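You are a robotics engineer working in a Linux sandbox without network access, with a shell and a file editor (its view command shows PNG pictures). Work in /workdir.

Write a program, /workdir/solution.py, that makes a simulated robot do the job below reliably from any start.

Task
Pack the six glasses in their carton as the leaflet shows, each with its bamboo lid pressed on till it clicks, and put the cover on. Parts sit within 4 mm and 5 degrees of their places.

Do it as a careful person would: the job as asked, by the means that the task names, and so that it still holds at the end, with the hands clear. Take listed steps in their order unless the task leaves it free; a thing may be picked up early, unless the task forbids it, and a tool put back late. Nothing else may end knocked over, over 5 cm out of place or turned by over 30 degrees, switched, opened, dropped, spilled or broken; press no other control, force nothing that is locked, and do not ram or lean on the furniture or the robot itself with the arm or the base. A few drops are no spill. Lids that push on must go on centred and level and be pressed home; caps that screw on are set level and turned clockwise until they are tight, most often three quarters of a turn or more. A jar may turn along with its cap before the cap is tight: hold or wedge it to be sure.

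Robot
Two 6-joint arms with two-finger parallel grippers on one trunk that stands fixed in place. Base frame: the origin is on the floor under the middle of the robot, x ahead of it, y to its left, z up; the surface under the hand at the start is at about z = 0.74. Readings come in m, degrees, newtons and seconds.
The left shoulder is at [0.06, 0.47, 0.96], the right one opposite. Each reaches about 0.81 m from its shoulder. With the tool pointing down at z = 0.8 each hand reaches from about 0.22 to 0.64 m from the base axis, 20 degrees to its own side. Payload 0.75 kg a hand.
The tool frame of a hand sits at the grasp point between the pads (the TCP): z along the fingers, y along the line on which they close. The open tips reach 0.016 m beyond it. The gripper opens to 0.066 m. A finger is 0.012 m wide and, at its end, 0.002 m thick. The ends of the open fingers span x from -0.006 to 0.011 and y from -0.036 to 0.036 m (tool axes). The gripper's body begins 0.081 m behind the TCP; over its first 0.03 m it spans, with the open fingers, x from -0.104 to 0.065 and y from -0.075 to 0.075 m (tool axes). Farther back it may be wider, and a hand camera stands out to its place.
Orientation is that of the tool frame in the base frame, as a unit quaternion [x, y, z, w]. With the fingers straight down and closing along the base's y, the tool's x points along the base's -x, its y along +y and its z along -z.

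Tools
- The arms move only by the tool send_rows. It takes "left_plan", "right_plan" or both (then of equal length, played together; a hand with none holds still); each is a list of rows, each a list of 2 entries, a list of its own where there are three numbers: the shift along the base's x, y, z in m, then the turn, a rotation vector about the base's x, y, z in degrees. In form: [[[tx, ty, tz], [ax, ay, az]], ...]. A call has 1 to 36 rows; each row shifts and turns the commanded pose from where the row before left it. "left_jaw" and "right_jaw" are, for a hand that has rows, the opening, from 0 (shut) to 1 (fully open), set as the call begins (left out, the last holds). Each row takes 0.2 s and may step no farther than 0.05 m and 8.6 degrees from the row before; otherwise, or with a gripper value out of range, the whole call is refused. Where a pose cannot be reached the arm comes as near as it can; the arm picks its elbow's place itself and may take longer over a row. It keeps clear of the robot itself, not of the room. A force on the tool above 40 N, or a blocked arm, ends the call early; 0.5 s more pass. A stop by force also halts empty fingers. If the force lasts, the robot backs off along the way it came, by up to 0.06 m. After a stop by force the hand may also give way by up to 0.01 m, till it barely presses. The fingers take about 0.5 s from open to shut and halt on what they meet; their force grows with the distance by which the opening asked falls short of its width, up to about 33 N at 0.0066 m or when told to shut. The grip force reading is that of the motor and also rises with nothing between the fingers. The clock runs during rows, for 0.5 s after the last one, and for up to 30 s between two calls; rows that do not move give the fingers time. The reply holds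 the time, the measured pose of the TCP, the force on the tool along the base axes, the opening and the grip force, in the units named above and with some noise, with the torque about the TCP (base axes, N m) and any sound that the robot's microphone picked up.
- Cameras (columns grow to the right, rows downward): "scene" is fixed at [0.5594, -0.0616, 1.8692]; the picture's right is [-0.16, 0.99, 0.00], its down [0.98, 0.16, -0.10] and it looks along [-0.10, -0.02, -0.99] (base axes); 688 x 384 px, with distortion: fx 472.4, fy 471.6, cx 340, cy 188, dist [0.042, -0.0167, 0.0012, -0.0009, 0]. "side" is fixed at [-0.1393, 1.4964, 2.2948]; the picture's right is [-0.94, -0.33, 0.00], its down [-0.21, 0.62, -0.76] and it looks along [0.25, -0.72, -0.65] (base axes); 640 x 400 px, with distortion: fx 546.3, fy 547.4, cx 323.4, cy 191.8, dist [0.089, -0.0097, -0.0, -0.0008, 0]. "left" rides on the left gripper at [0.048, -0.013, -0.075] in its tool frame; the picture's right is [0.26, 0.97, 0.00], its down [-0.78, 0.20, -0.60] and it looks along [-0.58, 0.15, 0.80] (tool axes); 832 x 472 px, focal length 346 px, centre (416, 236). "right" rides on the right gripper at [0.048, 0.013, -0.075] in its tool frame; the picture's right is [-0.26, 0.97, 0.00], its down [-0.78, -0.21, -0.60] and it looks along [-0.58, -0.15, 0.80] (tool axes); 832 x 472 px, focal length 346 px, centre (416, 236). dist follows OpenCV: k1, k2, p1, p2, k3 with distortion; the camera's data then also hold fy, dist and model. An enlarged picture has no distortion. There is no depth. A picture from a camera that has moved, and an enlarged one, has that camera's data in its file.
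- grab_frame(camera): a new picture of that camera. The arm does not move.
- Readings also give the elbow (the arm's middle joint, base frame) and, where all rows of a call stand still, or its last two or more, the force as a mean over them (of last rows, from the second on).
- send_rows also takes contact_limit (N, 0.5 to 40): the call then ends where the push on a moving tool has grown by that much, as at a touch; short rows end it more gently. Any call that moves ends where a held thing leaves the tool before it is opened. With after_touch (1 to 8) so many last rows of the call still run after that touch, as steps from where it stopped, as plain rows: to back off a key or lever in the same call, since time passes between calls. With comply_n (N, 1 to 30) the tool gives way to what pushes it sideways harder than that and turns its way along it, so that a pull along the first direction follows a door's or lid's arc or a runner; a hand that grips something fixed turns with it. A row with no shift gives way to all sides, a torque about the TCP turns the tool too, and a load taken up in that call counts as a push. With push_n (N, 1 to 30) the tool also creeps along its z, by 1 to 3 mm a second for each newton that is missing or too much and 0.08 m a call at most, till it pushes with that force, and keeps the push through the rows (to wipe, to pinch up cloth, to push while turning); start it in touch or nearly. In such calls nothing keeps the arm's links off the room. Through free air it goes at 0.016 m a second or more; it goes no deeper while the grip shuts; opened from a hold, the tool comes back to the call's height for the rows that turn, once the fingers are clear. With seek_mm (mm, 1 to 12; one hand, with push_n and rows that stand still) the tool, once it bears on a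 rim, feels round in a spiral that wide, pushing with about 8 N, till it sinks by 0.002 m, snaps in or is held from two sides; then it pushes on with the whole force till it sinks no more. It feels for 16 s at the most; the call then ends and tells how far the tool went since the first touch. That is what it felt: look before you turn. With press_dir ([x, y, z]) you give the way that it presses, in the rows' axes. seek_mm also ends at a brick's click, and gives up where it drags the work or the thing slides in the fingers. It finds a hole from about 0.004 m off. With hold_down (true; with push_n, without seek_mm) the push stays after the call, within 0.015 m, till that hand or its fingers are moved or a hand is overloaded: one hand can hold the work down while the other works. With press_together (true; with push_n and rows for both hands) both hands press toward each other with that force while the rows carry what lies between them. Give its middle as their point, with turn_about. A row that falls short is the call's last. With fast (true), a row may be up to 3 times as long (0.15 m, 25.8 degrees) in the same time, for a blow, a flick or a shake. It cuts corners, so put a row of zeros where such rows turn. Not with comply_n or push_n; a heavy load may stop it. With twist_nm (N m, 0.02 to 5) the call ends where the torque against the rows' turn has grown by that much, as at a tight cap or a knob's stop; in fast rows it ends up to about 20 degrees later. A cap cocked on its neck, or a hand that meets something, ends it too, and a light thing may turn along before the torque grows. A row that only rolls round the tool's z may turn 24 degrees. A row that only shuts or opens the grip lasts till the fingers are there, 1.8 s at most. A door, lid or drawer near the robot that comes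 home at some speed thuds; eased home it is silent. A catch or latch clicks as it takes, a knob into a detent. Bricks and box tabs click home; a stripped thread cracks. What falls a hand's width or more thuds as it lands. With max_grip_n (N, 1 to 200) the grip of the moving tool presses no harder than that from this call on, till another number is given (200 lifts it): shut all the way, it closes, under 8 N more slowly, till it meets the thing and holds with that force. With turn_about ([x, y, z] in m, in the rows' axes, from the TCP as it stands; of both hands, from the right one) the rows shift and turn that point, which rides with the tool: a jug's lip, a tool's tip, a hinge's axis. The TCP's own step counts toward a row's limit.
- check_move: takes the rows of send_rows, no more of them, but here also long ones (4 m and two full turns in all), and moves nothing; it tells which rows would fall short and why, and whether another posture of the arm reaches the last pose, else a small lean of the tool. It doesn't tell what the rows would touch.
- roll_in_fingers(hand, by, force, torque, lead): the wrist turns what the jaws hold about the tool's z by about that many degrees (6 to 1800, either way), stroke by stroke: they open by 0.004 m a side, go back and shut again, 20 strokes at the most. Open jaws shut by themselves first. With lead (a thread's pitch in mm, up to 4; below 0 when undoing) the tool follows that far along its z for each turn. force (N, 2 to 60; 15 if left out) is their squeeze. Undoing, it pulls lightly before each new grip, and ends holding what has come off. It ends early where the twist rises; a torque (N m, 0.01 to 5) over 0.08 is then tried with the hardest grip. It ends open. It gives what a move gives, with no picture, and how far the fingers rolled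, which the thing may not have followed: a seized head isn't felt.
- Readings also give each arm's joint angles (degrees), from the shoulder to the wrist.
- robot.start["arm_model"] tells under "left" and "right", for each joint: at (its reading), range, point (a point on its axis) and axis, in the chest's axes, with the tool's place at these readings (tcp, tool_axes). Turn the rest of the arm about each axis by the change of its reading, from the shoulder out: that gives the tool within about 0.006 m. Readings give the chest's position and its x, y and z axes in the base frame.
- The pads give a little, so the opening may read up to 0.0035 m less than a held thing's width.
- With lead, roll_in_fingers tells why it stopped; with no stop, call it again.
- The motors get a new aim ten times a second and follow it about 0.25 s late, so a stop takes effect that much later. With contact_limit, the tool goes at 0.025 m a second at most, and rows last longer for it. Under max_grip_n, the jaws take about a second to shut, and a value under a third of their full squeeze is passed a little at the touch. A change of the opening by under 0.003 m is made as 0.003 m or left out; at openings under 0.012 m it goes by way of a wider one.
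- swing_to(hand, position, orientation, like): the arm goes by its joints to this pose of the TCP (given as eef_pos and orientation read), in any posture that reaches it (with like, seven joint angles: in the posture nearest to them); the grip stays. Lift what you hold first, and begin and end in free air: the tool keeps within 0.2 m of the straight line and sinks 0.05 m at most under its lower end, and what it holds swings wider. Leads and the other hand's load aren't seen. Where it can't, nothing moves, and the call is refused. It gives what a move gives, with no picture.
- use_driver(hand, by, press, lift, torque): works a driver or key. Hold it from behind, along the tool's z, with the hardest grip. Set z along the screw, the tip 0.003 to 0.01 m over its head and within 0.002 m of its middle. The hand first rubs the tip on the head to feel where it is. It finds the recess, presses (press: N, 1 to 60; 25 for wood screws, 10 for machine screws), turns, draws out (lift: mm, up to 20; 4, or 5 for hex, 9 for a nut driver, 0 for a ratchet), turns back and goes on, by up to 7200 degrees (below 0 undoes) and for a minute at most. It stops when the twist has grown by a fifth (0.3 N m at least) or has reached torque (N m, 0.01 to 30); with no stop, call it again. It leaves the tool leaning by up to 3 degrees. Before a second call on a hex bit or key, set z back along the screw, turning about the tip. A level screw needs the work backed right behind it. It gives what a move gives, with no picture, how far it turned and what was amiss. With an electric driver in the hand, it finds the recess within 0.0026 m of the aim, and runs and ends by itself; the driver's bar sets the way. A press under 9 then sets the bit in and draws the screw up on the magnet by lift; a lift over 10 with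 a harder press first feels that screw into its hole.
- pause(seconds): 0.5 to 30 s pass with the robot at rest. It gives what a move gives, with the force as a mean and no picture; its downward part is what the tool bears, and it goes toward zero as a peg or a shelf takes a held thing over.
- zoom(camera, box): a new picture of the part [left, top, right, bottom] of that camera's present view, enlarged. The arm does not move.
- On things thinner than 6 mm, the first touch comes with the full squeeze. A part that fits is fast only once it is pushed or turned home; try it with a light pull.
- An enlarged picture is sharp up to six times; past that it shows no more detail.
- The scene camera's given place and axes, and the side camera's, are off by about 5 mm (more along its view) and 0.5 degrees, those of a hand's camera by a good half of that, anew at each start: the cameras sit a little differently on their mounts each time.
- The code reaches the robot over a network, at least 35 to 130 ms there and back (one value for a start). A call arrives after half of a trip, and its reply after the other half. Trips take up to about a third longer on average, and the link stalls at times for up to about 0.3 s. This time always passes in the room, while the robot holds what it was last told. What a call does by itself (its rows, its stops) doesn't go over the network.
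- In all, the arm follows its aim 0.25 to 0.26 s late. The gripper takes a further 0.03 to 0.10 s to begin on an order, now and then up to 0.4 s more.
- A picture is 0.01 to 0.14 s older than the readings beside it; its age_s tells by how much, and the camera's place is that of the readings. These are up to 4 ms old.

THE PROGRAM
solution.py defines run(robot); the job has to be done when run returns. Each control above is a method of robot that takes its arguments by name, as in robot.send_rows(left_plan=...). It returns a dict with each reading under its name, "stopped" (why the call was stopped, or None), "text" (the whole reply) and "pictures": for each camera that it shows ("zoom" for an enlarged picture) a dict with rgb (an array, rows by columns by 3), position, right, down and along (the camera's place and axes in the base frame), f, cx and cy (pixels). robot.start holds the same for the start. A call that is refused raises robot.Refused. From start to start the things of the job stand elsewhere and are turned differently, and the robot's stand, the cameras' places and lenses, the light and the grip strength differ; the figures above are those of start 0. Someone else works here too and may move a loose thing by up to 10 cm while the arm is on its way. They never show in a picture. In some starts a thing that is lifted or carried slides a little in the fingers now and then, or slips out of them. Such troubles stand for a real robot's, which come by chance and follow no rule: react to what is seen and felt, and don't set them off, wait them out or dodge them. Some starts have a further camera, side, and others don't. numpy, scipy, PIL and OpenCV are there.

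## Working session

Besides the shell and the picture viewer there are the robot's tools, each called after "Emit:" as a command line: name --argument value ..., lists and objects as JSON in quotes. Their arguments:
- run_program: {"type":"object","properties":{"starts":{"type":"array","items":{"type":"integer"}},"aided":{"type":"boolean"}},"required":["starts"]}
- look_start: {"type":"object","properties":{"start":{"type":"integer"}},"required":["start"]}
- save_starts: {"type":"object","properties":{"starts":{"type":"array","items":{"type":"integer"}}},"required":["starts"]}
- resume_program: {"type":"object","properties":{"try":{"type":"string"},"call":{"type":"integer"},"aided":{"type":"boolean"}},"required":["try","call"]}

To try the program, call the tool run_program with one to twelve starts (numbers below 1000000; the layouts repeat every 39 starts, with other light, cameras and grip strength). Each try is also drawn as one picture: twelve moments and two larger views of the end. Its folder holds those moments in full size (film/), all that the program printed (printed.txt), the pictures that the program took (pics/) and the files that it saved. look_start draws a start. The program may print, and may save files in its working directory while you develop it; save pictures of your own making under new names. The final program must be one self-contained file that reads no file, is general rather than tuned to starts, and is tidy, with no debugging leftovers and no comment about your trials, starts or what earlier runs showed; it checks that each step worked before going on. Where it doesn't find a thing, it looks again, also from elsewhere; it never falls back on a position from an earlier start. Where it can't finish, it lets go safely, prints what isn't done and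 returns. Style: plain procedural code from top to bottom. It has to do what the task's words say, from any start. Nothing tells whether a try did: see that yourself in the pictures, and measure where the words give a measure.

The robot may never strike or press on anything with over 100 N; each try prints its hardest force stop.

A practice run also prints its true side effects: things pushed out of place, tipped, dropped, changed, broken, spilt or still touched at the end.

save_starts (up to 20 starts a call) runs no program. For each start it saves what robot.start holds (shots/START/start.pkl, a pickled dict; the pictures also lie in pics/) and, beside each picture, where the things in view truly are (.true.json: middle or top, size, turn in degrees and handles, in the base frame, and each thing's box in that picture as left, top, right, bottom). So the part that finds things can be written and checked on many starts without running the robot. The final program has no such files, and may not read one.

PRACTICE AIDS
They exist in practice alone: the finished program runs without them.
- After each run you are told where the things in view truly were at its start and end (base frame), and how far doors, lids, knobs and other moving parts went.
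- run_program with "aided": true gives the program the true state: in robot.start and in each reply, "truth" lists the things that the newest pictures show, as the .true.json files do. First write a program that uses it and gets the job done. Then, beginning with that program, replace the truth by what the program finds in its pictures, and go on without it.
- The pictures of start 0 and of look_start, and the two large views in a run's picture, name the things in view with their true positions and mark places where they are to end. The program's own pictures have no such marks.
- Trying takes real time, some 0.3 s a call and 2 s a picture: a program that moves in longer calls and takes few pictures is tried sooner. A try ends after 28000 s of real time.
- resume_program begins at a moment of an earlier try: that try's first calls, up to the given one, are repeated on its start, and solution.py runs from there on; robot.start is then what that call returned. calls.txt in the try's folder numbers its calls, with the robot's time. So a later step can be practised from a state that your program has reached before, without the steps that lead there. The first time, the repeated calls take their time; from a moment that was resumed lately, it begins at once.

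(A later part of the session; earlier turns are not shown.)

Emit:
run_program --starts '[1038,1039,1040,1041,1042,1043,1044,1045,1046,1047,1048,1049]'

```text
start 1038: the program ran to its end; ended at 1202 s after 941 calls; force stops 0; side effects: none; picture: runs/058_start1038/film.png
truly, at the start (base frame, m): six-cell carton middle [0.405, -0.104, 0.779], turned -17.0 degrees; small can glass middle [0.47, 0.295, 0.801], turned 91.0 degrees; small can glass middle [0.472, 0.2, 0.801], turned 131.0 degrees; small can glass middle [0.473, 0.105, 0.801], turned 171.0 degrees; small can glass middle [0.556, 0.296, 0.801], turned -149.0 degrees; small can glass middle [0.562, 0.134, 0.801], turned -8.0 degrees; small can glass middle [0.679, 0.236, 0.796], turned 169.0 degrees; long divider middle [0.385, -0.385, 0.785], turned -90.0 degrees; short divider middle [0.347, -0.385, 0.785], turned -90.0 degrees; short divider middle [0.309, -0.385, 0.785], turned -90.0 degrees; straw box middle [0.51, -0.532, 0.795], turned 0.0 degrees; brush tube middle [0.35, -0.525, 0.801], turned 90.0 degrees; carton cover middle [0.51, -0.38, 0.796], turned -90.0 degrees; small bamboo lid middle [0.384, 0.293, 0.753], turned 91.0 degrees; small bamboo lid middle [0.386, 0.198, 0.753], turned 146.0 degrees; small bamboo lid middle [0.387, 0.103, 0.753], turned -159.0 degrees
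truly, at the end (base frame, m): six-cell carton middle [0.354, -0.066, 0.779], turned -180.0 degrees; small can glass middle [0.417, -0.083, 0.8], turned 131.0 degrees; small can glass middle [0.355, -0.083, 0.8], turned 171.0 degrees; small can glass middle [0.354, -0.022, 0.8], turned 170.0 degrees; small can glass middle [0.418, -0.021, 0.8], turned 160.0 degrees; small can glass middle [0.291, -0.086, 0.8], turned -29.0 degrees; small can glass middle [0.292, -0.022, 0.8], turned 139.0 degrees; long divider middle [0.354, -0.053, 0.784], turned 0.0 degrees; short divider middle [0.323, -0.053, 0.784], turned 90.0 degrees; short divider middle [0.385, -0.053, 0.784], turned 90.0 degrees; straw box middle [0.367, -0.13, 0.794], turned -180.0 degrees; brush tube middle [0.274, -0.129, 0.8], turned -76.0 degrees; carton cover middle [0.353, -0.065, 0.846], turned -180.0 degrees; small bamboo lid middle [0.418, -0.02, 0.857], turned -50.0 degrees; small bamboo lid middle [0.291, -0.086, 0.857], turned -159.0 degrees; small bamboo lid middle [0.292, -0.022, 0.855], turned 20.0 degrees
All is packed, the lids have clicked and the cover is on.

start 1039: the program ran to its end; ended at 1423 s after 981 calls; force stops 0; side effects: none; picture: runs/058_start1039/film.png
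truly, at the start (base frame, m): six-cell carton middle [0.443, -0.126, 0.779], turned -97.0 degrees; small can glass middle [0.471, 0.284, 0.801], turned 88.0 degrees; small can glass middle [0.472, 0.167, 0.801], turned -93.0 degrees; small can glass middle [0.594, -0.026, 0.796], turned -3.0 degrees; small can glass middle [0.557, 0.281, 0.801], turned -152.0 degrees; small can glass middle [0.553, 0.186, 0.801], turned -112.0 degrees; small can glass middle [0.7, 0.123, 0.796], turned 13.0 degrees; long divider middle [0.385, -0.385, 0.785], turned -90.0 degrees; short divider middle [0.347, -0.385, 0.785], turned -90.0 degrees; short divider middle [0.309, -0.385, 0.785], turned -90.0 degrees; straw box middle [0.51, -0.532, 0.795], turned 0.0 degrees; brush tube middle [0.35, -0.525, 0.801], turned 90.0 degrees; carton cover middle [0.51, -0.38, 0.796], turned -90.0 degrees; small bamboo lid middle [0.385, 0.287, 0.753], turned 88.0 degrees; small bamboo lid middle [0.381, 0.192, 0.753], turned 143.0 degrees; small bamboo lid middle [0.45, 0.084, 0.753], turned 151.0 degrees
truly, at the end (base frame, m): six-cell carton middle [0.351, -0.068, 0.779], turned 178.0 degrees; small can glass middle [0.413, -0.086, 0.8], turned -8.0 degrees; small can glass middle [0.35, -0.083, 0.8], turned -163.0 degrees; small can glass middle [0.29, -0.021, 0.8], turned -44.0 degrees; small can glass middle [0.415, -0.024, 0.8], turned -179.0 degrees; small can glass middle [0.351, -0.021, 0.8], turned 131.0 degrees; small can glass middle [0.288, -0.086, 0.8], turned -8.0 degrees; long divider middle [0.351, -0.054, 0.784], turned -2.0 degrees; short divider middle [0.32, -0.053, 0.784], turned 89.0 degrees; short divider middle [0.382, -0.055, 0.784], turned 89.0 degrees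; straw box middle [0.362, -0.131, 0.794], turned 178.0 degrees; brush tube middle [0.268, -0.129, 0.8], turned -76.0 degrees; carton cover middle [0.349, -0.067, 0.846], turned 178.0 degrees; small bamboo lid middle [0.288, -0.086, 0.855], turned -53.0 degrees; small bamboo lid middle [0.415, -0.024, 0.855], turned 11.0 degrees; small bamboo lid middle [0.29, -0.021, 0.855], turned 154.0 degrees
All is packed, the lids have clicked and the cover is on.

start 1040: the program ran to its end; ended at 1279 s after 1006 calls; force stops 0; side effects: none; picture: runs/058_start1040/film.png
truly, at the start (base frame, m): six-cell carton middle [0.486, -0.076, 0.779], turned -10.0 degrees; small can glass middle [0.525, 0.313, 0.801], turned 88.0 degrees; small can glass middle [0.523, 0.218, 0.801], turned 128.0 degrees; small can glass middle [0.52, 0.123, 0.801], turned 168.0 degrees; small can glass middle [0.611, 0.31, 0.801], turned -152.0 degrees; small can glass middle [0.609, 0.215, 0.801], turned -112.0 degrees; small can glass middle [0.606, 0.121, 0.801], turned -72.0 degrees; long divider middle [0.437, -0.326, 0.785], turned -93.0 degrees; short divider middle [0.399, -0.324, 0.785], turned -93.0 degrees; short divider middle [0.361, -0.322, 0.785], turned -93.0 degrees; straw box middle [0.554, -0.478, 0.795], turned -3.0 degrees; brush tube middle [0.395, -0.464, 0.801], turned 87.0 degrees; carton cover middle [0.562, -0.327, 0.796], turned -93.0 degrees; small bamboo lid middle [0.439, 0.315, 0.753], turned 88.0 degrees; small bamboo lid middle [0.437, 0.22, 0.753], turned 143.0 degrees; small bamboo lid middle [0.434, 0.125, 0.753], turned -162.0 degrees
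truly, at the end (base frame, m): six-cell carton middle [0.41, -0.045, 0.779], turned 177.0 degrees; small can glass middle [0.414, 0.001, 0.8], turned 120.0 degrees; small can glass middle [0.406, -0.06, 0.8], turned 59.0 degrees; small can glass middle [0.472, -0.064, 0.8], turned 113.0 degrees; small can glass middle [0.349, 0.003, 0.8], turned -179.0 degrees; small can glass middle [0.347, -0.06, 0.8], turned -134.0 degrees; small can glass middle [0.476, -0.003, 0.8], turned -78.0 degrees; long divider middle [0.411, -0.031, 0.784], turned -3.0 degrees; short divider middle [0.379, -0.03, 0.784], turned 87.0 degrees; short divider middle [0.442, -0.033, 0.784], turned 87.0 degrees; straw box middle [0.421, -0.108, 0.794], turned 177.0 degrees; brush tube middle [0.326, -0.104, 0.8], turned -95.0 degrees; carton cover middle [0.41, -0.045, 0.846], turned 177.0 degrees; small bamboo lid middle [0.349, 0.003, 0.855], turned -134.0 degrees; small bamboo lid middle [0.347, -0.06, 0.855], turned -164.0 degrees; small bamboo lid middle [0.476, -0.003, 0.855], turned -126.0 degrees
All is packed, the lids have clicked and the cover is on.

start 1041: the program ran to its end; ended at 1291 s after 992 calls; force stops 0; side effects: none; picture: runs/058_start1041/film.png
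truly, at the start (base frame, m): six-cell carton middle [0.541, -0.023, 0.779], turned -92.0 degrees; small can glass middle [0.581, 0.356, 0.801], turned 87.0 degrees; small can glass middle [0.576, 0.261, 0.801], turned 127.0 degrees; small can glass middle [0.572, 0.166, 0.801], turned 167.0 degrees; small can glass middle [0.666, 0.352, 0.801], turned -153.0 degrees; small can glass middle [0.662, 0.257, 0.801], turned -113.0 degrees; small can glass middle [0.658, 0.162, 0.801], turned -73.0 degrees; long divider middle [0.485, -0.285, 0.785], turned -90.0 degrees; short divider middle [0.447, -0.285, 0.785], turned -90.0 degrees; short divider middle [0.409, -0.285, 0.785], turned -90.0 degrees; straw box middle [0.61, -0.432, 0.795], turned 0.0 degrees; brush tube middle [0.45, -0.425, 0.801], turned 90.0 degrees; carton cover middle [0.61, -0.28, 0.796], turned -90.0 degrees; small bamboo lid middle [0.495, 0.36, 0.753], turned 87.0 degrees; small bamboo lid middle [0.49, 0.265, 0.753], turned 142.0 degrees; small bamboo lid middle [0.486, 0.17, 0.753], turned -163.0 degrees
truly, at the end (base frame, m): six-cell carton middle [0.454, 0.006, 0.779], turned 179.0 degrees; small can glass middle [0.455, 0.052, 0.8], turned 55.0 degrees; small can glass middle [0.452, -0.014, 0.8], turned 94.0 degrees; small can glass middle [0.516, -0.013, 0.8], turned 138.0 degrees; small can glass middle [0.391, 0.053, 0.8], turned 172.0 degrees; small can glass middle [0.391, -0.012, 0.8], turned -149.0 degrees; small can glass middle [0.517, 0.05, 0.8], turned -74.0 degrees; long divider middle [0.454, 0.019, 0.784], turned 179.0 degrees; short divider middle [0.423, 0.021, 0.784], turned -91.0 degrees; short divider middle [0.486, 0.018, 0.784], turned 89.0 degrees; straw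 box middle [0.468, -0.058, 0.794], turned -1.0 degrees; brush tube middle [0.372, -0.056, 0.8], turned 31.0 degrees; carton cover middle [0.454, 0.006, 0.846], turned 179.0 degrees; small bamboo lid middle [0.391, 0.053, 0.855], turned 41.0 degrees; small bamboo lid middle [0.391, -0.012, 0.855], turned -161.0 degrees; small bamboo lid middle [0.517, 0.05, 0.855], turned -91.0 degrees
All is packed, the lids have clicked and the cover is on.

start 1042: the program ran to its end; ended at 1328 s after 1011 calls; force stops 0; side effects: none; picture: runs/058_start1042/film.png
truly, at the start (base frame, m): six-cell carton middle [0.504, -0.004, 0.779], turned 179.0 degrees; small can glass middle [0.481, 0.412, 0.801], turned 87.0 degrees; small can glass middle [0.476, 0.317, 0.801], turned 127.0 degrees; small can glass middle [0.319, 0.056, 0.796], turned -96.0 degrees; small can glass middle [0.566, 0.408, 0.801], turned -153.0 degrees; small can glass middle [0.705, 0.293, 0.796], turned 151.0 degrees; small can glass middle [0.57, 0.194, 0.801], turned 149.0 degrees; long divider middle [0.385, -0.285, 0.785], turned -90.0 degrees; short divider middle [0.347, -0.285, 0.785], turned -90.0 degrees; short divider middle [0.309, -0.285, 0.785], turned -90.0 degrees; straw box middle [0.51, -0.432, 0.795], turned 0.0 degrees; brush tube middle [0.35, -0.425, 0.801], turned 90.0 degrees; carton cover middle [0.51, -0.28, 0.796], turned -90.0 degrees; small bamboo lid middle [0.395, 0.416, 0.753], turned 87.0 degrees; small bamboo lid middle [0.39, 0.321, 0.753], turned 142.0 degrees; small bamboo lid middle [0.421, 0.228, 0.753], turned -112.0 degrees
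truly, at the end (base frame, m): six-cell carton middle [0.356, 0.007, 0.779], turned 178.0 degrees; small can glass middle [0.356, -0.011, 0.8], turned -55.0 degrees; small can glass middle [0.418, -0.012, 0.8], turned 20.0 degrees; small can glass middle [0.357, 0.052, 0.8], turned 118.0 degrees; small can glass middle [0.42, 0.05, 0.8], turned 25.0 degrees; small can glass middle [0.297, 0.054, 0.8], turned 119.0 degrees; small can glass middle [0.294, -0.01, 0.8], turned 122.0 degrees; long divider middle [0.356, 0.02, 0.784], turned -2.0 degrees; short divider middle [0.325, 0.021, 0.784], turned 88.0 degrees; short divider middle [0.388, 0.019, 0.784], turned 88.0 degrees; straw box middle [0.367, -0.056, 0.794], turned 178.0 degrees; carton cover middle [0.355, 0.008, 0.846], turned 178.0 degrees; small bamboo lid middle [0.294, -0.01, 0.855], turned -179.0 degrees; small bamboo lid middle [0.42, 0.05, 0.855], turned -130.0 degrees; small bamboo lid middle [0.297, 0.054, 0.855], turned 80.0 degrees; small bamboo lid middle [0.357, 0.052, 0.855], turned -39.0 degrees
All is packed, the lids have clicked and the cover is on.

start 1043: the program ran to its end; ended at 1357 s after 1003 calls; force stops 0; side effects: none; picture: runs/058_start1043/film.png
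truly, at the start (base frame, m): six-cell carton middle [0.553, -0.113, 0.779], turned 82.0 degrees; small can glass middle [0.528, 0.318, 0.801], turned 88.0 degrees; small can glass middle [0.527, 0.207, 0.801], turned -179.0 degrees; small can glass middle [0.522, 0.128, 0.801], turned 168.0 degrees; small can glass middle [0.614, 0.316, 0.801], turned -152.0 degrees; small can glass middle [0.753, 0.23, 0.796], turned -25.0 degrees; small can glass middle [0.608, 0.126, 0.801], turned -72.0 degrees; long divider middle [0.436, -0.391, 0.785], turned -88.0 degrees; short divider middle [0.398, -0.392, 0.785], turned -88.0 degrees; short divider middle [0.36, -0.394, 0.785], turned -88.0 degrees; straw box middle [0.567, -0.533, 0.795], turned 2.0 degrees; brush tube middle [0.407, -0.532, 0.801], turned 92.0 degrees; carton cover middle [0.561, -0.381, 0.796], turned -88.0 degrees; small bamboo lid middle [0.442, 0.321, 0.753], turned 88.0 degrees; small bamboo lid middle [0.439, 0.226, 0.753], turned 143.0 degrees; small bamboo lid middle [0.438, 0.107, 0.753], turned -100.0 degrees
truly, at the end (base frame, m): six-cell carton middle [0.403, -0.031, 0.779], turned -180.0 degrees; small can glass middle [0.402, -0.049, 0.8], turned 115.0 degrees; small can glass middle [0.403, 0.014, 0.8], turned 82.0 degrees; small can glass middle [0.464, -0.046, 0.8], turned 178.0 degrees; small can glass middle [0.339, -0.049, 0.8], turned 174.0 degrees; small can glass middle [0.339, 0.015, 0.8], turned -26.0 degrees; small can glass middle [0.465, 0.015, 0.8], turned -77.0 degrees; long divider middle [0.403, -0.017, 0.784], turned 0.0 degrees; short divider middle [0.371, -0.017, 0.784], turned 90.0 degrees; short divider middle [0.435, -0.017, 0.784], turned 90.0 degrees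; straw box middle [0.417, -0.093, 0.794], turned -180.0 degrees; brush tube middle [0.322, -0.093, 0.8], turned -12.0 degrees; carton cover middle [0.402, -0.03, 0.846], turned -180.0 degrees; small bamboo lid middle [0.339, 0.015, 0.855], turned -147.0 degrees; small bamboo lid middle [0.339, -0.049, 0.857], turned -176.0 degrees; small bamboo lid middle [0.465, 0.015, 0.855], turned -166.0 degrees
All is packed, the lids have clicked and the cover is on.

start 1044: the program ran to its end; ended at 1182 s after 952 calls; force stops 0; side effects: none; picture: runs/058_start1044/film.png
truly, at the start (base frame, m): six-cell carton middle [0.383, -0.035, 0.779], turned -156.0 degrees; small can glass middle [0.482, 0.368, 0.801], turned 89.0 degrees; small can glass middle [0.481, 0.273, 0.801], turned 129.0 degrees; small can glass middle [0.48, 0.178, 0.801], turned 169.0 degrees; small can glass middle [0.568, 0.367, 0.801], turned -151.0 degrees; small can glass middle [0.722, 0.261, 0.796], turned -104.0 degrees; small can glass middle [0.571, 0.15, 0.801], turned 22.0 degrees; long divider middle [0.385, -0.335, 0.785], turned -90.0 degrees; short divider middle [0.347, -0.335, 0.785], turned -90.0 degrees; short divider middle [0.309, -0.335, 0.785], turned -90.0 degrees; straw box middle [0.51, -0.482, 0.795], turned 0.0 degrees; brush tube middle [0.35, -0.475, 0.801], turned 90.0 degrees; carton cover middle [0.51, -0.33, 0.796], turned -90.0 degrees; small bamboo lid middle [0.396, 0.369, 0.753], turned 89.0 degrees; small bamboo lid middle [0.395, 0.274, 0.753], turned 144.0 degrees; small bamboo lid middle [0.386, 0.191, 0.753], turned 95.0 degrees
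truly, at the end (base frame, m): six-cell carton middle [0.358, 0.009, 0.779], turned 179.0 degrees; small can glass middle [0.357, 0.054, 0.8], turned -92.0 degrees; small can glass middle [0.358, -0.009, 0.8], turned 164.0 degrees; small can glass middle [0.421, -0.009, 0.8], turned 144.0 degrees; small can glass middle [0.42, 0.052, 0.8], turned 88.0 degrees; small can glass middle [0.296, 0.054, 0.8], turned -15.0 degrees; small can glass middle [0.296, -0.01, 0.8], turned 2.0 degrees; long divider middle [0.358, 0.022, 0.784], turned -1.0 degrees; short divider middle [0.326, 0.022, 0.784], turned 89.0 degrees; short divider middle [0.389, 0.021, 0.784], turned 90.0 degrees; straw box middle [0.372, -0.053, 0.794], turned 179.0 degrees; brush tube middle [0.279, -0.053, 0.8], turned -98.0 degrees; carton cover middle [0.357, 0.01, 0.846], turned 179.0 degrees; small bamboo lid middle [0.296, 0.054, 0.855], turned -150.0 degrees; small bamboo lid middle [0.296, -0.01, 0.855], turned -42.0 degrees; small bamboo lid middle [0.42, 0.052, 0.855], turned 79.0 degrees
All is packed, the lids have clicked and the cover is on.

start 1045: the program ran to its end; ended at 1205 s after 957 calls; force stops 0; side effects: none; picture: runs/058_start1045/film.png
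truly, at the start (base frame, m): six-cell carton middle [0.519, -0.022, 0.779], turned -85.0 degrees; small can glass middle [0.466, 0.38, 0.801], turned 91.0 degrees; small can glass middle [0.468, 0.285, 0.801], turned 131.0 degrees; small can glass middle [0.407, 0.199, 0.801], turned -7.0 degrees; small can glass middle [0.552, 0.381, 0.801], turned -149.0 degrees; small can glass middle [0.554, 0.286, 0.801], turned -109.0 degrees; small can glass middle [0.555, 0.191, 0.801], turned -69.0 degrees; long divider middle [0.385, -0.285, 0.785], turned -90.0 degrees; short divider middle [0.347, -0.285, 0.785], turned -90.0 degrees; short divider middle [0.309, -0.285, 0.785], turned -90.0 degrees; straw box middle [0.51, -0.432, 0.795], turned 0.0 degrees; brush tube middle [0.35, -0.425, 0.801], turned 90.0 degrees; carton cover middle [0.51, -0.28, 0.796], turned -90.0 degrees; small bamboo lid middle [0.38, 0.378, 0.753], turned 91.0 degrees; small bamboo lid middle [0.382, 0.283, 0.753], turned 146.0 degrees; small bamboo lid middle [0.317, 0.063, 0.748], turned -49.0 degrees
truly, at the end (base frame, m): six-cell carton middle [0.354, 0.014, 0.779], turned 179.0 degrees; small can glass middle [0.354, -0.004, 0.8], turned 133.0 degrees; small can glass middle [0.356, 0.06, 0.8], turned 5.0 degrees; small can glass middle [0.416, -0.005, 0.8], turned 66.0 degrees; small can glass middle [0.418, 0.057, 0.8], turned 90.0 degrees; small can glass middle [0.29, -0.002, 0.8], turned -99.0 degrees; small can glass middle [0.292, 0.061, 0.8], turned -85.0 degrees; long divider middle [0.355, 0.027, 0.784], turned -1.0 degrees; short divider middle [0.324, 0.028, 0.784], turned 89.0 degrees; short divider middle [0.386, 0.026, 0.784], turned 89.0 degrees; straw box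 middle [0.367, -0.049, 0.794], turned 179.0 degrees; brush tube middle [0.273, -0.047, 0.8], turned -105.0 degrees; carton cover middle [0.353, 0.014, 0.846], turned 179.0 degrees; small bamboo lid middle [0.418, 0.057, 0.855], turned -120.0 degrees; small bamboo lid middle [0.29, -0.002, 0.855], turned -40.0 degrees; small bamboo lid middle [0.292, 0.061, 0.855], turned -64.0 degrees
All is packed, the lids have clicked and the cover is on.

start 1046: the program ran to its end; ended at 1385 s after 1067 calls; force stops 0; side effects: none; picture: runs/058_start1046/film.png
truly, at the start (base frame, m): six-cell carton middle [0.47, -0.069, 0.779], turned -30.0 degrees; small can glass middle [0.469, 0.356, 0.801], turned 88.0 degrees; small can glass middle [0.466, 0.261, 0.801], turned 128.0 degrees; small can glass middle [0.483, 0.147, 0.801], turned -42.0 degrees; small can glass middle [0.555, 0.353, 0.801], turned -152.0 degrees; small can glass middle [0.552, 0.258, 0.801], turned -112.0 degrees; small can glass middle [0.744, 0.16, 0.796], turned 29.0 degrees; long divider middle [0.388, -0.341, 0.785], turned -90.0 degrees; short divider middle [0.35, -0.341, 0.785], turned -90.0 degrees; short divider middle [0.312, -0.341, 0.785], turned -90.0 degrees; straw box middle [0.513, -0.489, 0.795], turned 0.0 degrees; brush tube middle [0.353, -0.481, 0.801], turned 90.0 degrees; carton cover middle [0.513, -0.337, 0.796], turned -90.0 degrees; small bamboo lid middle [0.383, 0.359, 0.753], turned 88.0 degrees; small bamboo lid middle [0.38, 0.264, 0.753], turned 143.0 degrees; small bamboo lid middle [0.376, 0.169, 0.753], turned -162.0 degrees
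truly, at the end (base frame, m): six-cell carton middle [0.353, 0.004, 0.779], turned 179.0 degrees; small can glass middle [0.352, -0.013, 0.8], turned 128.0 degrees; small can glass middle [0.415, -0.013, 0.8], turned 164.0 degrees; small can glass middle [0.355, 0.05, 0.8], turned 88.0 degrees; small can glass middle [0.292, -0.011, 0.8], turned 113.0 degrees; small can glass middle [0.419, 0.048, 0.8], turned 98.0 degrees; small can glass middle [0.291, 0.05, 0.8], turned 9.0 degrees; long divider middle [0.354, 0.018, 0.784], turned -1.0 degrees; short divider middle [0.323, 0.019, 0.784], turned 89.0 degrees; short divider middle [0.385, 0.017, 0.784], turned 89.0 degrees; straw box middle [0.365, -0.061, 0.794], turned 179.0 degrees; brush tube middle [0.271, -0.057, 0.8], turned -91.0 degrees; carton cover middle [0.352, 0.005, 0.846], turned 178.0 degrees; small bamboo lid middle [0.291, 0.05, 0.855], turned -127.0 degrees; small bamboo lid middle [0.292, -0.011, 0.855], turned -92.0 degrees; small bamboo lid middle [0.419, 0.048, 0.855], turned 167.0 degrees
All is packed, the lids have clicked and the cover is on.

start 1047: the program ran to its end; ended at 1203 s after 951 calls; force stops 0; side effects: none; picture: runs/058_start1047/film.png
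truly, at the start (base frame, m): six-cell carton middle [0.47, 0.008, 0.779], turned -154.0 degrees; small can glass middle [0.521, 0.4, 0.801], turned 88.0 degrees; small can glass middle [0.517, 0.305, 0.801], turned 128.0 degrees; small can glass middle [0.514, 0.21, 0.801], turned 168.0 degrees; small can glass middle [0.607, 0.397, 0.801], turned -152.0 degrees; small can glass middle [0.603, 0.302, 0.801], turned -112.0 degrees; small can glass middle [0.6, 0.207, 0.801], turned -72.0 degrees; long divider middle [0.435, -0.285, 0.785], turned -90.0 degrees; short divider middle [0.397, -0.285, 0.785], turned -90.0 degrees; short divider middle [0.359, -0.285, 0.785], turned -90.0 degrees; straw box middle [0.56, -0.432, 0.795], turned 0.0 degrees; brush tube middle [0.4, -0.425, 0.801], turned 90.0 degrees; carton cover middle [0.56, -0.28, 0.796], turned -90.0 degrees; small bamboo lid middle [0.435, 0.404, 0.753], turned 88.0 degrees; small bamboo lid middle [0.431, 0.309, 0.753], turned 143.0 degrees; small bamboo lid middle [0.428, 0.224, 0.753], turned -91.0 degrees
truly, at the end (base frame, m): six-cell carton middle [0.399, 0.01, 0.779], turned 179.0 degrees; small can glass middle [0.399, 0.055, 0.8], turned -89.0 degrees; small can glass middle [0.398, -0.006, 0.8], turned 47.0 degrees; small can glass middle [0.463, -0.007, 0.8], turned 101.0 degrees; small can glass middle [0.337, 0.055, 0.8], turned 173.0 degrees; small can glass middle [0.336, -0.006, 0.8], turned -151.0 degrees; small can glass middle [0.462, 0.056, 0.8], turned -83.0 degrees; long divider middle [0.4, 0.024, 0.784], turned -1.0 degrees; short divider middle [0.369, 0.025, 0.784], turned 89.0 degrees; short divider middle [0.431, 0.023, 0.784], turned 89.0 degrees; straw box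 middle [0.411, -0.053, 0.794], turned 179.0 degrees; brush tube middle [0.318, -0.051, 0.8], turned -91.0 degrees; carton cover middle [0.399, 0.012, 0.846], turned 179.0 degrees; small bamboo lid middle [0.337, 0.055, 0.855], turned -123.0 degrees; small bamboo lid middle [0.336, -0.006, 0.855], turned -60.0 degrees; small bamboo lid middle [0.462, 0.056, 0.855], turned 2.0 degrees
All is packed, the lids have clicked and the cover is on.

start 1048: the program ran to its end; ended at 132 s after 95 calls; force stops 0; side effects: none; picture: runs/058_start1048/film.png
truly, at the start (base frame, m): six-cell carton middle [0.553, -0.02, 0.779], turned -90.0 degrees; small can glass middle [0.533, 0.37, 0.801], turned 90.0 degrees; small can glass middle [0.533, 0.275, 0.801], turned 130.0 degrees; small can glass middle [0.512, 0.151, 0.801], turned -8.0 degrees; small can glass middle [0.619, 0.37, 0.801], turned -150.0 degrees; small can glass middle [0.628, 0.238, 0.801], turned -145.0 degrees; small can glass middle [0.757, 0.273, 0.796], turned -40.0 degrees; long divider middle [0.435, -0.285, 0.785], turned -90.0 degrees; short divider middle [0.397, -0.285, 0.785], turned -90.0 degrees; short divider middle [0.359, -0.285, 0.785], turned -90.0 degrees; straw box middle [0.56, -0.432, 0.795], turned 0.0 degrees; brush tube middle [0.4, -0.425, 0.801], turned 90.0 degrees; carton cover middle [0.56, -0.28, 0.796], turned -90.0 degrees; small bamboo lid middle [0.447, 0.37, 0.753], turned 90.0 degrees; small bamboo lid middle [0.447, 0.275, 0.753], turned 145.0 degrees; small bamboo lid middle [0.387, 0.05, 0.748], turned -89.0 degrees
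truly, at the end (base frame, m): six-cell carton middle [0.553, -0.02, 0.779], turned -90.0 degrees; small can glass middle [0.533, 0.37, 0.801], turned 90.0 degrees; small can glass middle [0.533, 0.275, 0.801], turned 130.0 degrees; small can glass middle [0.48, 0.186, 0.801], turned -8.0 degrees; small can glass middle [0.619, 0.37, 0.801], turned -150.0 degrees; small can glass middle [0.628, 0.238, 0.801], turned -145.0 degrees; small can glass middle [0.757, 0.273, 0.796], turned -40.0 degrees; long divider middle [0.435, -0.285, 0.785], turned -90.0 degrees; short divider middle [0.397, -0.285, 0.785], turned -90.0 degrees; short divider middle [0.359, -0.285, 0.785], turned -90.0 degrees; straw box middle [0.56, -0.432, 0.795], turned 0.0 degrees; brush tube middle [0.4, -0.425, 0.801], turned 90.0 degrees; carton cover middle [0.56, -0.28, 0.796], turned -90.0 degrees; small bamboo lid middle [0.447, 0.37, 0.753], turned 90.0 degrees; small bamboo lid middle [0.447, 0.275, 0.753], turned 145.0 degrees; small bamboo lid middle [0.387, 0.05, 0.748], turned -89.0 degrees
Stopped: the lid 3 cannot be moved. Not in place: long divider, short divider, short divider, straw box, brush tube, glass, glass, glass, glass, glass, glass, lid, lid, lid, lid, lid, lid, cover

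start 1049: the program ran to its end; ended at 1372 s after 965 calls; force stops 0; side effects: none; picture: runs/058_start1049/film.png
truly, at the start (base frame, m): six-cell carton middle [0.523, -0.046, 0.779], turned -71.0 degrees; small can glass middle [0.515, 0.356, 0.801], turned 90.0 degrees; small can glass middle [0.515, 0.261, 0.801], turned 130.0 degrees; small can glass middle [0.515, 0.166, 0.801], turned 170.0 degrees; small can glass middle [0.601, 0.356, 0.801], turned -150.0 degrees; small can glass middle [0.733, 0.218, 0.796], turned -148.0 degrees; small can glass middle [0.601, 0.166, 0.801], turned -70.0 degrees; long divider middle [0.432, -0.336, 0.785], turned -94.0 degrees; short divider middle [0.394, -0.334, 0.785], turned -94.0 degrees; short divider middle [0.356, -0.332, 0.785], turned -94.0 degrees; straw box middle [0.547, -0.491, 0.795], turned -4.0 degrees; brush tube middle [0.388, -0.474, 0.801], turned 86.0 degrees; carton cover middle [0.564, -0.364, 0.796], turned 86.0 degrees; small bamboo lid middle [0.429, 0.356, 0.753], turned 90.0 degrees; small bamboo lid middle [0.429, 0.261, 0.753], turned 145.0 degrees; small bamboo lid middle [0.429, 0.166, 0.753], turned -160.0 degrees
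truly, at the end (base frame, m): six-cell carton middle [0.405, -0.002, 0.779], turned 178.0 degrees; small can glass middle [0.407, 0.044, 0.8], turned -87.0 degrees; small can glass middle [0.467, -0.021, 0.8], turned 154.0 degrees; small can glass middle [0.405, -0.019, 0.8], turned 149.0 degrees; small can glass middle [0.342, -0.019, 0.8], turned 174.0 degrees; small can glass middle [0.344, 0.046, 0.8], turned 118.0 degrees; small can glass middle [0.469, 0.042, 0.8], turned -82.0 degrees; long divider middle [0.405, 0.011, 0.784], turned -1.0 degrees; short divider middle [0.374, 0.012, 0.784], turned 89.0 degrees; short divider middle [0.437, 0.011, 0.784], turned 89.0 degrees; straw box middle [0.419, -0.065, 0.794], turned 179.0 degrees; brush tube middle [0.325, -0.063, 0.8], turned -96.0 degrees; carton cover middle [0.405, -0.002, 0.846], turned -1.0 degrees; small bamboo lid middle [0.342, -0.019, 0.855], turned -127.0 degrees; small bamboo lid middle [0.344, 0.046, 0.855], turned -81.0 degrees; small bamboo lid middle [0.469, 0.042, 0.855], turned -83.0 degrees
All is packed, the lids have clicked and the cover is on.
```

```bash
cd /workdir; ls; cmp solution.py final.py && echo same; cmp solution.py runs/058_start1038/solution.py && echo same_as_058; wc -l solution.py; ls runs | tail -15
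```

```text
__pycache__
dev
fin.sh
final.py
final_051.py
mk.sh
pics
runs
sheet.py
shots
solution.py
src
src_old1
src_old10
src_old11
src_old2
src_old3
src_old4
src_old5
src_old6
src_old7
src_old8
src_old9
start0
summ.py
t1.py
v
same
same_as_058
1915 solution.py
055_start133
056_start133
057_start133
058_start1038
058_start1039
058_start1040
058_start1041
058_start1042
058_start1043
058_start1044
058_start1045
058_start1046
058_start1047
058_start1048
058_start1049
```

```bash
cd /workdir; cat src/g_plan.py; cat src/i_job.py
```

```text
# ---------------------------------------------------------------- planning

JOINT_LOW = np.array([-170, -100, 22, -110, 12, -170])
JOINT_HIGH = np.array([170, 68, 170, 110, 122, 170])
LONGEST = 0.602                         # from shoulder to wrist, with the elbow still a little bent
BACK_OFF = 0.07                         # from this far back along the fingers a grip is approached
ALL_ROUND = range(-180, 180, 15)
LENGTHWISE = (0, 180)
FREE_STANDING = ("glass", "fallen glass", "lid", "flipped lid", "cover")


def grips(points, yaws, width, tilts=range(0, 65, 5), rolls=(0,)):
    """Tool poses in a thing's frame, the pads at these points (in mm), each with its slant and the width gripped."""
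    return [(pose(turn(np.radians([roll, 0, 0])), np.array(point) * MM) @ tool_pose((0, 0, 0), yaw, tilt)
             @ pose(position=-PAD), np.hypot(tilt, roll), width)
            for point, tilt, yaw, roll in product(points, tilts, yaws, rolls)]


# grips; squeeze in N; heights in mm at which the thing meets a rim on its way down into its place
HANDLING = {
    "carton": dict(grips=grips([(x, 63, 68) for x in (-45, 0, 35)], LENGTHWISE, 30)
                   + grips([(0, -78.75, 48)], LENGTHWISE, 7.5)
                   + grips([(-96.75, 14, 48), (96.75, 14, 48)], (90, 270), 7.5), squeeze=12, rims=()),
    "long divider": dict(grips=grips([(0, 0, 64)], LENGTHWISE, 3), squeeze=25, rims=(74, 51)),
    "short divider": dict(grips=grips([(-24, 0, 65), (24, 0, 65)], LENGTHWISE, 3), squeeze=25, rims=(80, 26)),
    "straw box": dict(grips=grips([(0, 0, 90)], LENGTHWISE, 20), squeeze=10, rims=(74,)),
    "brush tube": dict(grips=grips([(0, 0, 102)], ALL_ROUND, 21), squeeze=8, rims=(74,)),
    "glass": dict(grips=grips([(0, 0, 93)], ALL_ROUND, 56), squeeze=28, rims=(75, 69, 35)),
    "fallen glass": dict(grips=grips([(5, 0, 28), (25, 0, 28)], LENGTHWISE, 56,
                                     tilts=range(-50, 60, 10), rolls=range(-24, 25, 12)), squeeze=28, rims=()),
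    "lid": dict(grips=grips([(0, 0, 12)], ALL_ROUND, 55), squeeze=16, rims=(9,)),
    "flipped lid": dict(grips=grips([(0, 0, 10)], range(0, 360, 45), 55, tilts=range(-45, 60, 5)), squeeze=16, rims=()),
    "cover": dict(grips=grips([(0, 0, 93)], LENGTHWISE, 16), squeeze=25, rims=(70, 23)),
}


def ease(hand, tool):
    """Degrees left to the nearest joint limit or stretched posture; a step that has failed may go a bit farther."""
    joints = joints_for(hand, tool)
    return np.minimum(joints - JOINT_LOW, JOINT_HIGH - joints).min() + 1.2 * STATE["failures"]


def pulled_in(hand, tool):
    """The pose, drawn a little toward the shoulder where the arm would be too stretched."""
    wrist = tool[:3, 3] - HAND * tool[:3, 2] - shoulder(hand)
    stretch = np.linalg.norm(wrist)
    return pose(tool[:3, :3], tool[:3, 3] - np.clip(stretch - LONGEST, 0, 0.025) * wrist / stretch)


def backed(tool, distance=BACK_OFF):
    return tool @ pose(position=(0, 0, -distance))


def held_by(hand):
    return next((name for name, thing in THINGS.items() if thing["parent"] == hand and thing["kind"] in KINDS), None)


def local_pose(name):
    """The pose of a thing in the hand that holds it or the thing that it sits in."""
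    return THINGS[name]["base"] @ offset(THINGS[name]["slot"])


def thing_at(kind, target, parent):
    """The thing of this kind that has been put at or near the target in the frame of parent, or None."""
    return next((name for name in names_of(kind) if THINGS[name]["parent"] == parent
                 and np.linalg.norm((local_pose(name) - target)[:2, 3]) < 0.025), None)


def obstacles(ignore):
    """Bounding boxes and face planes, in the base frame, of all that could be in the way."""
    boxes, planes = [], []
    for frame, body in bodies(ignore):
        corners, normals = apply(frame, body["corners"]), body["planes"][:, :3] @ frame[:3, :3].T
        boxes.append([corners.min(0), corners.max(0)])
        planes.append(np.c_[normals, body["planes"][:, 3] - normals @ frame[:3, 3]])
    return np.array(boxes), planes


def clearance(points, scene, enough=0.03):
    """How far the points are from the obstacles, up to enough; negative inside one."""
    boxes, planes = scene
    close = ((boxes[:, 0] < points.max(0) + enough) & (boxes[:, 1] > points.min(0) - enough)).all(1)
    for index in np.flatnonzero(close):
        near = points[((points > boxes[index, 0] - enough) & (points < boxes[index, 1] + enough)).all(1)]
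        if len(near):
            enough = min(enough, (near @ planes[index][:, :3].T + planes[index][:, 3]).max(1).min())
    return enough


def lowest_way(hand, start, goal, points, scene, rise=0.0, drop=0.0):
    """Poses that go up by rise or more, across, and down to drop above the goal; None if there are none.

    The points ride with the tool and keep clear of the obstacles while it goes across.
    """
    for margin, step in ((0.02, 0.028), (0.008, 0.012)):
        for level in np.arange(min(start[2, 3] + rise, goal[2, 3] + drop), 1.2, 0.015):
            up, over = (pulled_in(hand, raised(end, gain)) if gain > 0 else end for end, gain in
                        ((start, max(rise, level - start[2, 3])), (goal, max(drop, level - goal[2, 3]))))
            across = arc(hand, up, over, step)
            across[:-1] = [pulled_in(hand, tool) for tool in across[:-1]]
            if (min(ease(hand, tool) for tool in [up] + across) > min(0, ease(hand, start)) - 4
                    and all(clearance(apply(tool, points), scene, margin) >= margin for tool in [up] + across)):
                return (line(start, up, 0.018) * int(up[2, 3] > start[2, 3] + 0.001) + across
                        + line(over, raised(goal, drop), 0.018) * int(over[2, 3] > goal[2, 3] + drop + 0.001))
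    return None


def merit(hand, tool, opening, lift, scene):
    """How well a hand reaches a pose and can rise from it by lift, and how much room it has there; good above zero."""
    slack = min(ease(hand, tool), ease(hand, backed(tool)), ease(hand, raised(tool, lift - 0.02)) + 2,
                ease(hand, pulled_in(hand, raised(tool, lift))) + 4) / 20
    if slack <= 0:
        return slack
    space = (clearance(apply(tool, gripper_shape(opening)["points"]), scene, 0.012) - MM) / 0.008
    return min(slack, space, 1) * (1 + 0.1 * min(slack, 2) + 0.1 * space)


def plan_move(name, targets, parent=None):
    """The best hand, grip and target for carrying a thing to one of the targets, or None.

    The targets are poses in the frame of parent, each with a bonus. After failures, other grips get their turn.
    """
    handling, frame = HANDLING[THINGS[name]["kind"]], place(name)
    drop = max(handling["rims"], default=0) * MM * bool(parent) + 0.025
    base = place(parent) if parent else np.eye(4)
    scene, itself = obstacles({name, *SIDE}), obstacles(set(THINGS) - {name})
    options, leaving = [], {}
    for hand, (grip, tilt, width) in product(SIDE, handling["grips"]):
        wide, narrow = min(width + 16, 66), min(width + 6, 66)
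        taking = merit(hand, frame @ grip, wide, 0.04, scene)
        if taking <= 0 or clearance(apply(frame @ grip, gripper_shape(wide)["points"]), itself) < 0.003:
            continue
        whim = 0.2 * STATE["failures"] * STATE["random"].random()
        for target, bonus in targets:
            tool = base @ target @ grip
            key = (hand, narrow, *tool.round(5).flat)
            if key not in leaving:
                leaving[key] = merit(hand, tool, narrow, drop, scene)
            if leaving[key] > 0:
                score = min(taking, leaving[key]) + 0.2 * (taking + leaving[key]) - (tilt / 55) ** 2 + bonus
                options.append((score + whim, dict(
                    hand=hand, grip=grip, tilt=tilt, width=width * MM, wide=wide * MM, narrow=narrow * MM,
                    parent=parent, target=target, drop=drop, aim=np.zeros(2))))
    for score, plan in sorted(options, key=lambda option: -option[0])[:12]:
        grip = plan["grip"]
        points = np.vstack([gripper_shape(plan["width"] / MM)["points"],
                            apply(inverse(grip), THINGS[name]["shape"]["points"])])
        if lowest_way(plan["hand"], frame @ grip, base @ plan["target"] @ grip, points, scene, 0.035, drop):
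            trace("plan", name, plan["hand"], "tilt", plan["tilt"], "score %.2f" % score,  # DEV
                  "yaw %.0f" % (heading((frame @ plan["grip"])[:3, 1]) - 90),  # DEV
                  "to %.0f" % (heading((base @ plan["target"] @ plan["grip"])[:3, 1]) - 90))  # DEV
            return plan
    return None


def alike(kind, target, bonus=0.0):
    """The poses in which a thing of this kind looks as it does at the target."""
    return [(target @ pose(about_z(angle)), bonus) for angle in np.arange(0, 360, KINDS[kind]["period"] or 5)]


def view_pose(hand, point, yaw, tilt, distance):
    """The tool pose in which the hand's camera sees the point at this distance between the open fingers."""
    seen = THINGS[hand + " camera"]["base"][:3, 3] + distance * np.array([-0.44, 0, 0.9])
    return tool_pose(point, yaw, tilt) @ pose(position=-seen * [1, 0, 1])


def best_view(hand, point, yaw, tilt, distance):
    """The free and reachable view of the point that is most like the one asked for."""
    scene = obstacles({hand})
    changes = [(a, b, c) for a in range(-4, 5) for b in range(-2, 4) for c in range(4)]
    for a, b, c in sorted(changes, key=np.linalg.norm):
        tool = view_pose(hand, point, yaw + 15 * a, tilt + 10 * b, distance + 0.04 * c)
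        if ease(hand, tool) > 5 and clearance(apply(tool, gripper_shape(66)["points"]), scene, 0.05) >= 0.05:
            return tool
    raise Mishap("no free place from which to look")


def packing_place():
    """Where both hands reach into the carton: between the trays at their near ends, the pockets to the right."""
    trays = sorted(names_of("tray"), key=lambda tray: place(tray)[1, 3])
    inner = []
    for tray, side in zip(trays, (1, -1)):
        corners = footprint(tray)[:, 0] * MM
        inner.append(corners[np.argmax(corners @ [-1, side])])
    ahead = np.mean([(heading(place(tray)[:3, 0]) + 45) % 90 - 45 for tray in trays])
    middle = pose(about_z(ahead + 180), [*np.mean(inner, 0), TABLE_Z]) @ pose(position=(-0.095, 0, 0))
    leeway = max(0, np.linalg.norm(inner[0] - inner[1]) / 2 - 0.105)
    return middle @ pose(position=(0, np.clip(middle[1, 3] - 0.01, -leeway, leeway), 0))


def grown(outline, own):
    """An outline, widened to where the middle of a thing with the outline own would be as it touches it."""
    return cv2.convexHull((outline - own[:, 0]).reshape(-1, 2))


def free_spots(name, posture):
    """The best few places within easy reach for a thing in this posture. Between the things there is table for sure."""
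    frame, own = place(name), footprint(name, posture)
    corners = cv2.approxPolyDP(own, 3, True)[:, 0] * MM
    trays = [footprint(tray) for tray in names_of("tray")]
    others = [footprint(other) for other in loose_things(("leaflet", *HANDLING)) if other != name]
    area = cv2.convexHull(np.vstack(trays + others + [footprint(name)]))
    keep_off = [(grown(other, own), 0.008) for other in others + STATE["holders"]]
    keep_off.append((grown(footprint("carton", packing_place()), own), 0.03))
    grounds = [(tray, keep_off) for tray in trays] + [(area, keep_off + [(grown(tray, own), 0) for tray in trays])]
    spots = []
    for spot in np.mgrid[0.2:0.8:0.015, -0.7:0.7:0.015].reshape(2, -1).T:
        space = max(min(*(depth_in(ground, spot + corner) for corner in corners),
                        *(-depth_in(outline, spot) - extra for outline, extra in taken)) for ground, taken in grounds)
        stretch = np.linalg.norm(shoulder("left" if frame[1, 3] > 0 else "right")[:2] - spot)
        way = np.linalg.norm(frame[:2, 3] - spot)
        if space > 0.012 and way > 0.025:
            spots.append((min(space, 0.035) - 0.02 * way - 0.15 * abs(stretch - 0.42), tuple(spot)))
    chosen = []
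    for _, spot in sorted(spots, reverse=True):
        if len(chosen) < 10 and all(np.hypot(*np.subtract(spot, other)) > 0.03 for other in chosen):
            chosen.append(spot)
    return [standing(name, pose(position=(*spot, 0))) for spot in chosen]


def in_the_way(name, targets, parent):
    """A loose neighbour without which there would be a grip for a thing, or None."""
    own = footprint(name, pose(place(name)[:3, :3]))
    for other in loose_things(FREE_STANDING):
        if other != name and depth_in(grown(footprint(other), own), place(name)[:2, 3]) > -0.04:
            THINGS[other]["known"] = False
            plan = plan_move(name, targets, parent)
            THINGS[other]["known"] = True
            if plan:
                return other
    return None
# ---------------------------------------------------------------- the job

def aside(name, kind, posture):
    """Targets on the free spots for a thing that, in this posture, looks like one of this kind."""
    return [(target @ posture, bonus) for rank, spot in enumerate(free_spots(name, posture))
            for target, bonus in alike(kind, spot, -0.04 * rank)[::6]]


def set_aside(name):
    """Moves a thing to a free spot within easy reach. A fallen one is righted there if a grip allows it."""
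    kind = THINGS[name]["kind"]
    plan = (kind in RIGHTING and plan_move(name, aside(name, *RIGHTING[kind][:2]))
            or plan_move(name, aside(name, kind, pose(about_z(heading(place(name)[:3, 0]))))))
    if plan is None:
        raise Mishap(f"the {name} cannot be moved")
    carry(name, plan)


def on_top(name):
    """Whether a loose thing lies on another one."""
    return place(name)[2, 3] > TRAY_Z + 4 * MM


def stand_up():
    """Rights a fallen thing if it lies on top or no upright one of its kind is left, if need be in several goes."""
    for _, (fallen, (upright, *_)) in product(range(3), RIGHTING.items()):
        due = [name for name in loose_things([fallen]) if on_top(name) or not loose_things([upright])]
        if due:
            set_aside(due[0])


def bring_carton():
    """Clears the packing place and moves the carton there, in several goes where one grip will not do."""
    for _ in range(4):
        goal, now = packing_place(), place("carton")
        distance, angle = apart(now, goal)
        if distance < 0.012 and angle < 8:
            return
        for name in names_of("glass") + names_of("lid"):
            if depth_in(footprint("carton", goal), place(name)[:2, 3]) > -0.06:
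                set_aside(name)
        scene, targets = obstacles({"carton", "room", *SIDE}), []
        for share in (0, 0.5):
            for spin in range(-180, 180, 45):
                target = pose(about_z(spin) @ goal[:3, :3], goal[:3, 3] + share * (now[:3, 3] - goal[:3, 3]))
                gain = (distance - apart(target, goal)[0]) / 0.05 + (angle - abs(spin)) / 45
                if clearance(apply(target, THINGS["carton"]["shape"]["points"]), scene, 0.008) >= 0.008 and gain > 0:
                    targets.append((target, gain + 2 * (share == spin == 0)))
        plan = plan_move("carton", targets)
        if plan is None:
            break
        carry("carton", plan)
    raise Mishap("the carton cannot be brought within reach of both hands")


def seated(name, target):
    """Whether a thing is down in its place and upright."""
    error = (local_pose(name) - target)[:3, 3] / MM
    proud = 5.5 if THINGS[name]["kind"] == "lid" else 4
    return np.linalg.norm(error[:2]) < 5.5 and error[2] < proud and lean(local_pose(name)) < 6


def handy(name, plan):
    """Whether there is a plan, and it does not take a far thing with a slanting grip."""
    return plan and (plan["tilt"] <= 30 or np.hypot(*(place(name)[:3, 3] - shoulder(plan["hand"]))[:2]) < 0.66)


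def plan_packing(kind, target, parent):
    """The thing to take for a place and the plan for it, or None: one that lies on top, else the nearest handy one."""
    misplaced = thing_at(kind, target, parent)
    loose = sorted(loose_things([kind]), key=lambda name: (not on_top(name), place(name)[0, 3]))
    if not (misplaced or loose):
        raise Mishap(f"no {kind} is left to take")
    for name in [misplaced] if misplaced else loose:
        plan = plan_move(name, alike(kind, target), parent)
        if handy(name, plan):
            break
    return name, plan


def pack(kind, target):
    """Puts a thing of this kind in its place, unless one sits there already; a lid is then pressed home."""
    stand_up()
    parent, plan = "carton", None
    if kind == "lid":
        parent, target = thing_at("glass", target, "carton"), ON_GLASS
    name = thing_at(kind, target, parent)
    if not (name and seated(name, target)):
        name, plan = plan_packing(kind, target, parent)
        neighbour = None if plan else in_the_way(name, alike(kind, target), parent)
        if neighbour or kind in FREE_STANDING and not (handy(name, plan) or plan and STATE["failures"] > 1):
            set_aside(neighbour or name)
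            name, plan = plan_packing(kind, target, parent)
        if plan is None:
            raise Mishap(f"no grip takes the {name} to its place")
        carry(name, plan)
        if not seated(name, target):
            raise Mishap(f"the {name} does not sit right")
    if kind == "lid":
        plan = plan or plan_move(name, alike(kind, target), parent)
        if plan is None:
            raise Mishap(f"no hand reaches the {name} to press it")
        press_home(name, plan)


def persist(step, *arguments):
    """Does a step, with a fresh look at the table before each of its few tries."""
    for failures in range(6):
        STATE["failures"] = failures
        try:
            if failures:
                park_both()
            check_things()
            return step(*arguments)
        except Mishap as mishap:
            trace("MISHAP", mishap)  # DEV
            trouble = str(mishap)
    raise Unfinished(trouble)


def clear_hands():
    for hand in SIDE:
        try:
            if held_by(hand):
                set_down(hand)
            park(hand)
        except Mishap as mishap:
            print(f"The {hand} hand is not out of the way: {mishap}")


def run(robot):
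    start_filter(robot)
    start_servo()
    to_do = list(PACKING)
    try:
        for hand in SIDE:
            persist(calibrate, hand)
        persist(bring_carton)
        while to_do:
            persist(pack, *to_do[0])
            to_do.pop(0)
        print("All is packed, the lids have clicked and the cover is on.")
    except Unfinished as trouble:
        print(f"Stopped: {trouble}. Not in place:", ", ".join(kind for kind, _ in to_do))
    clear_hands()
```

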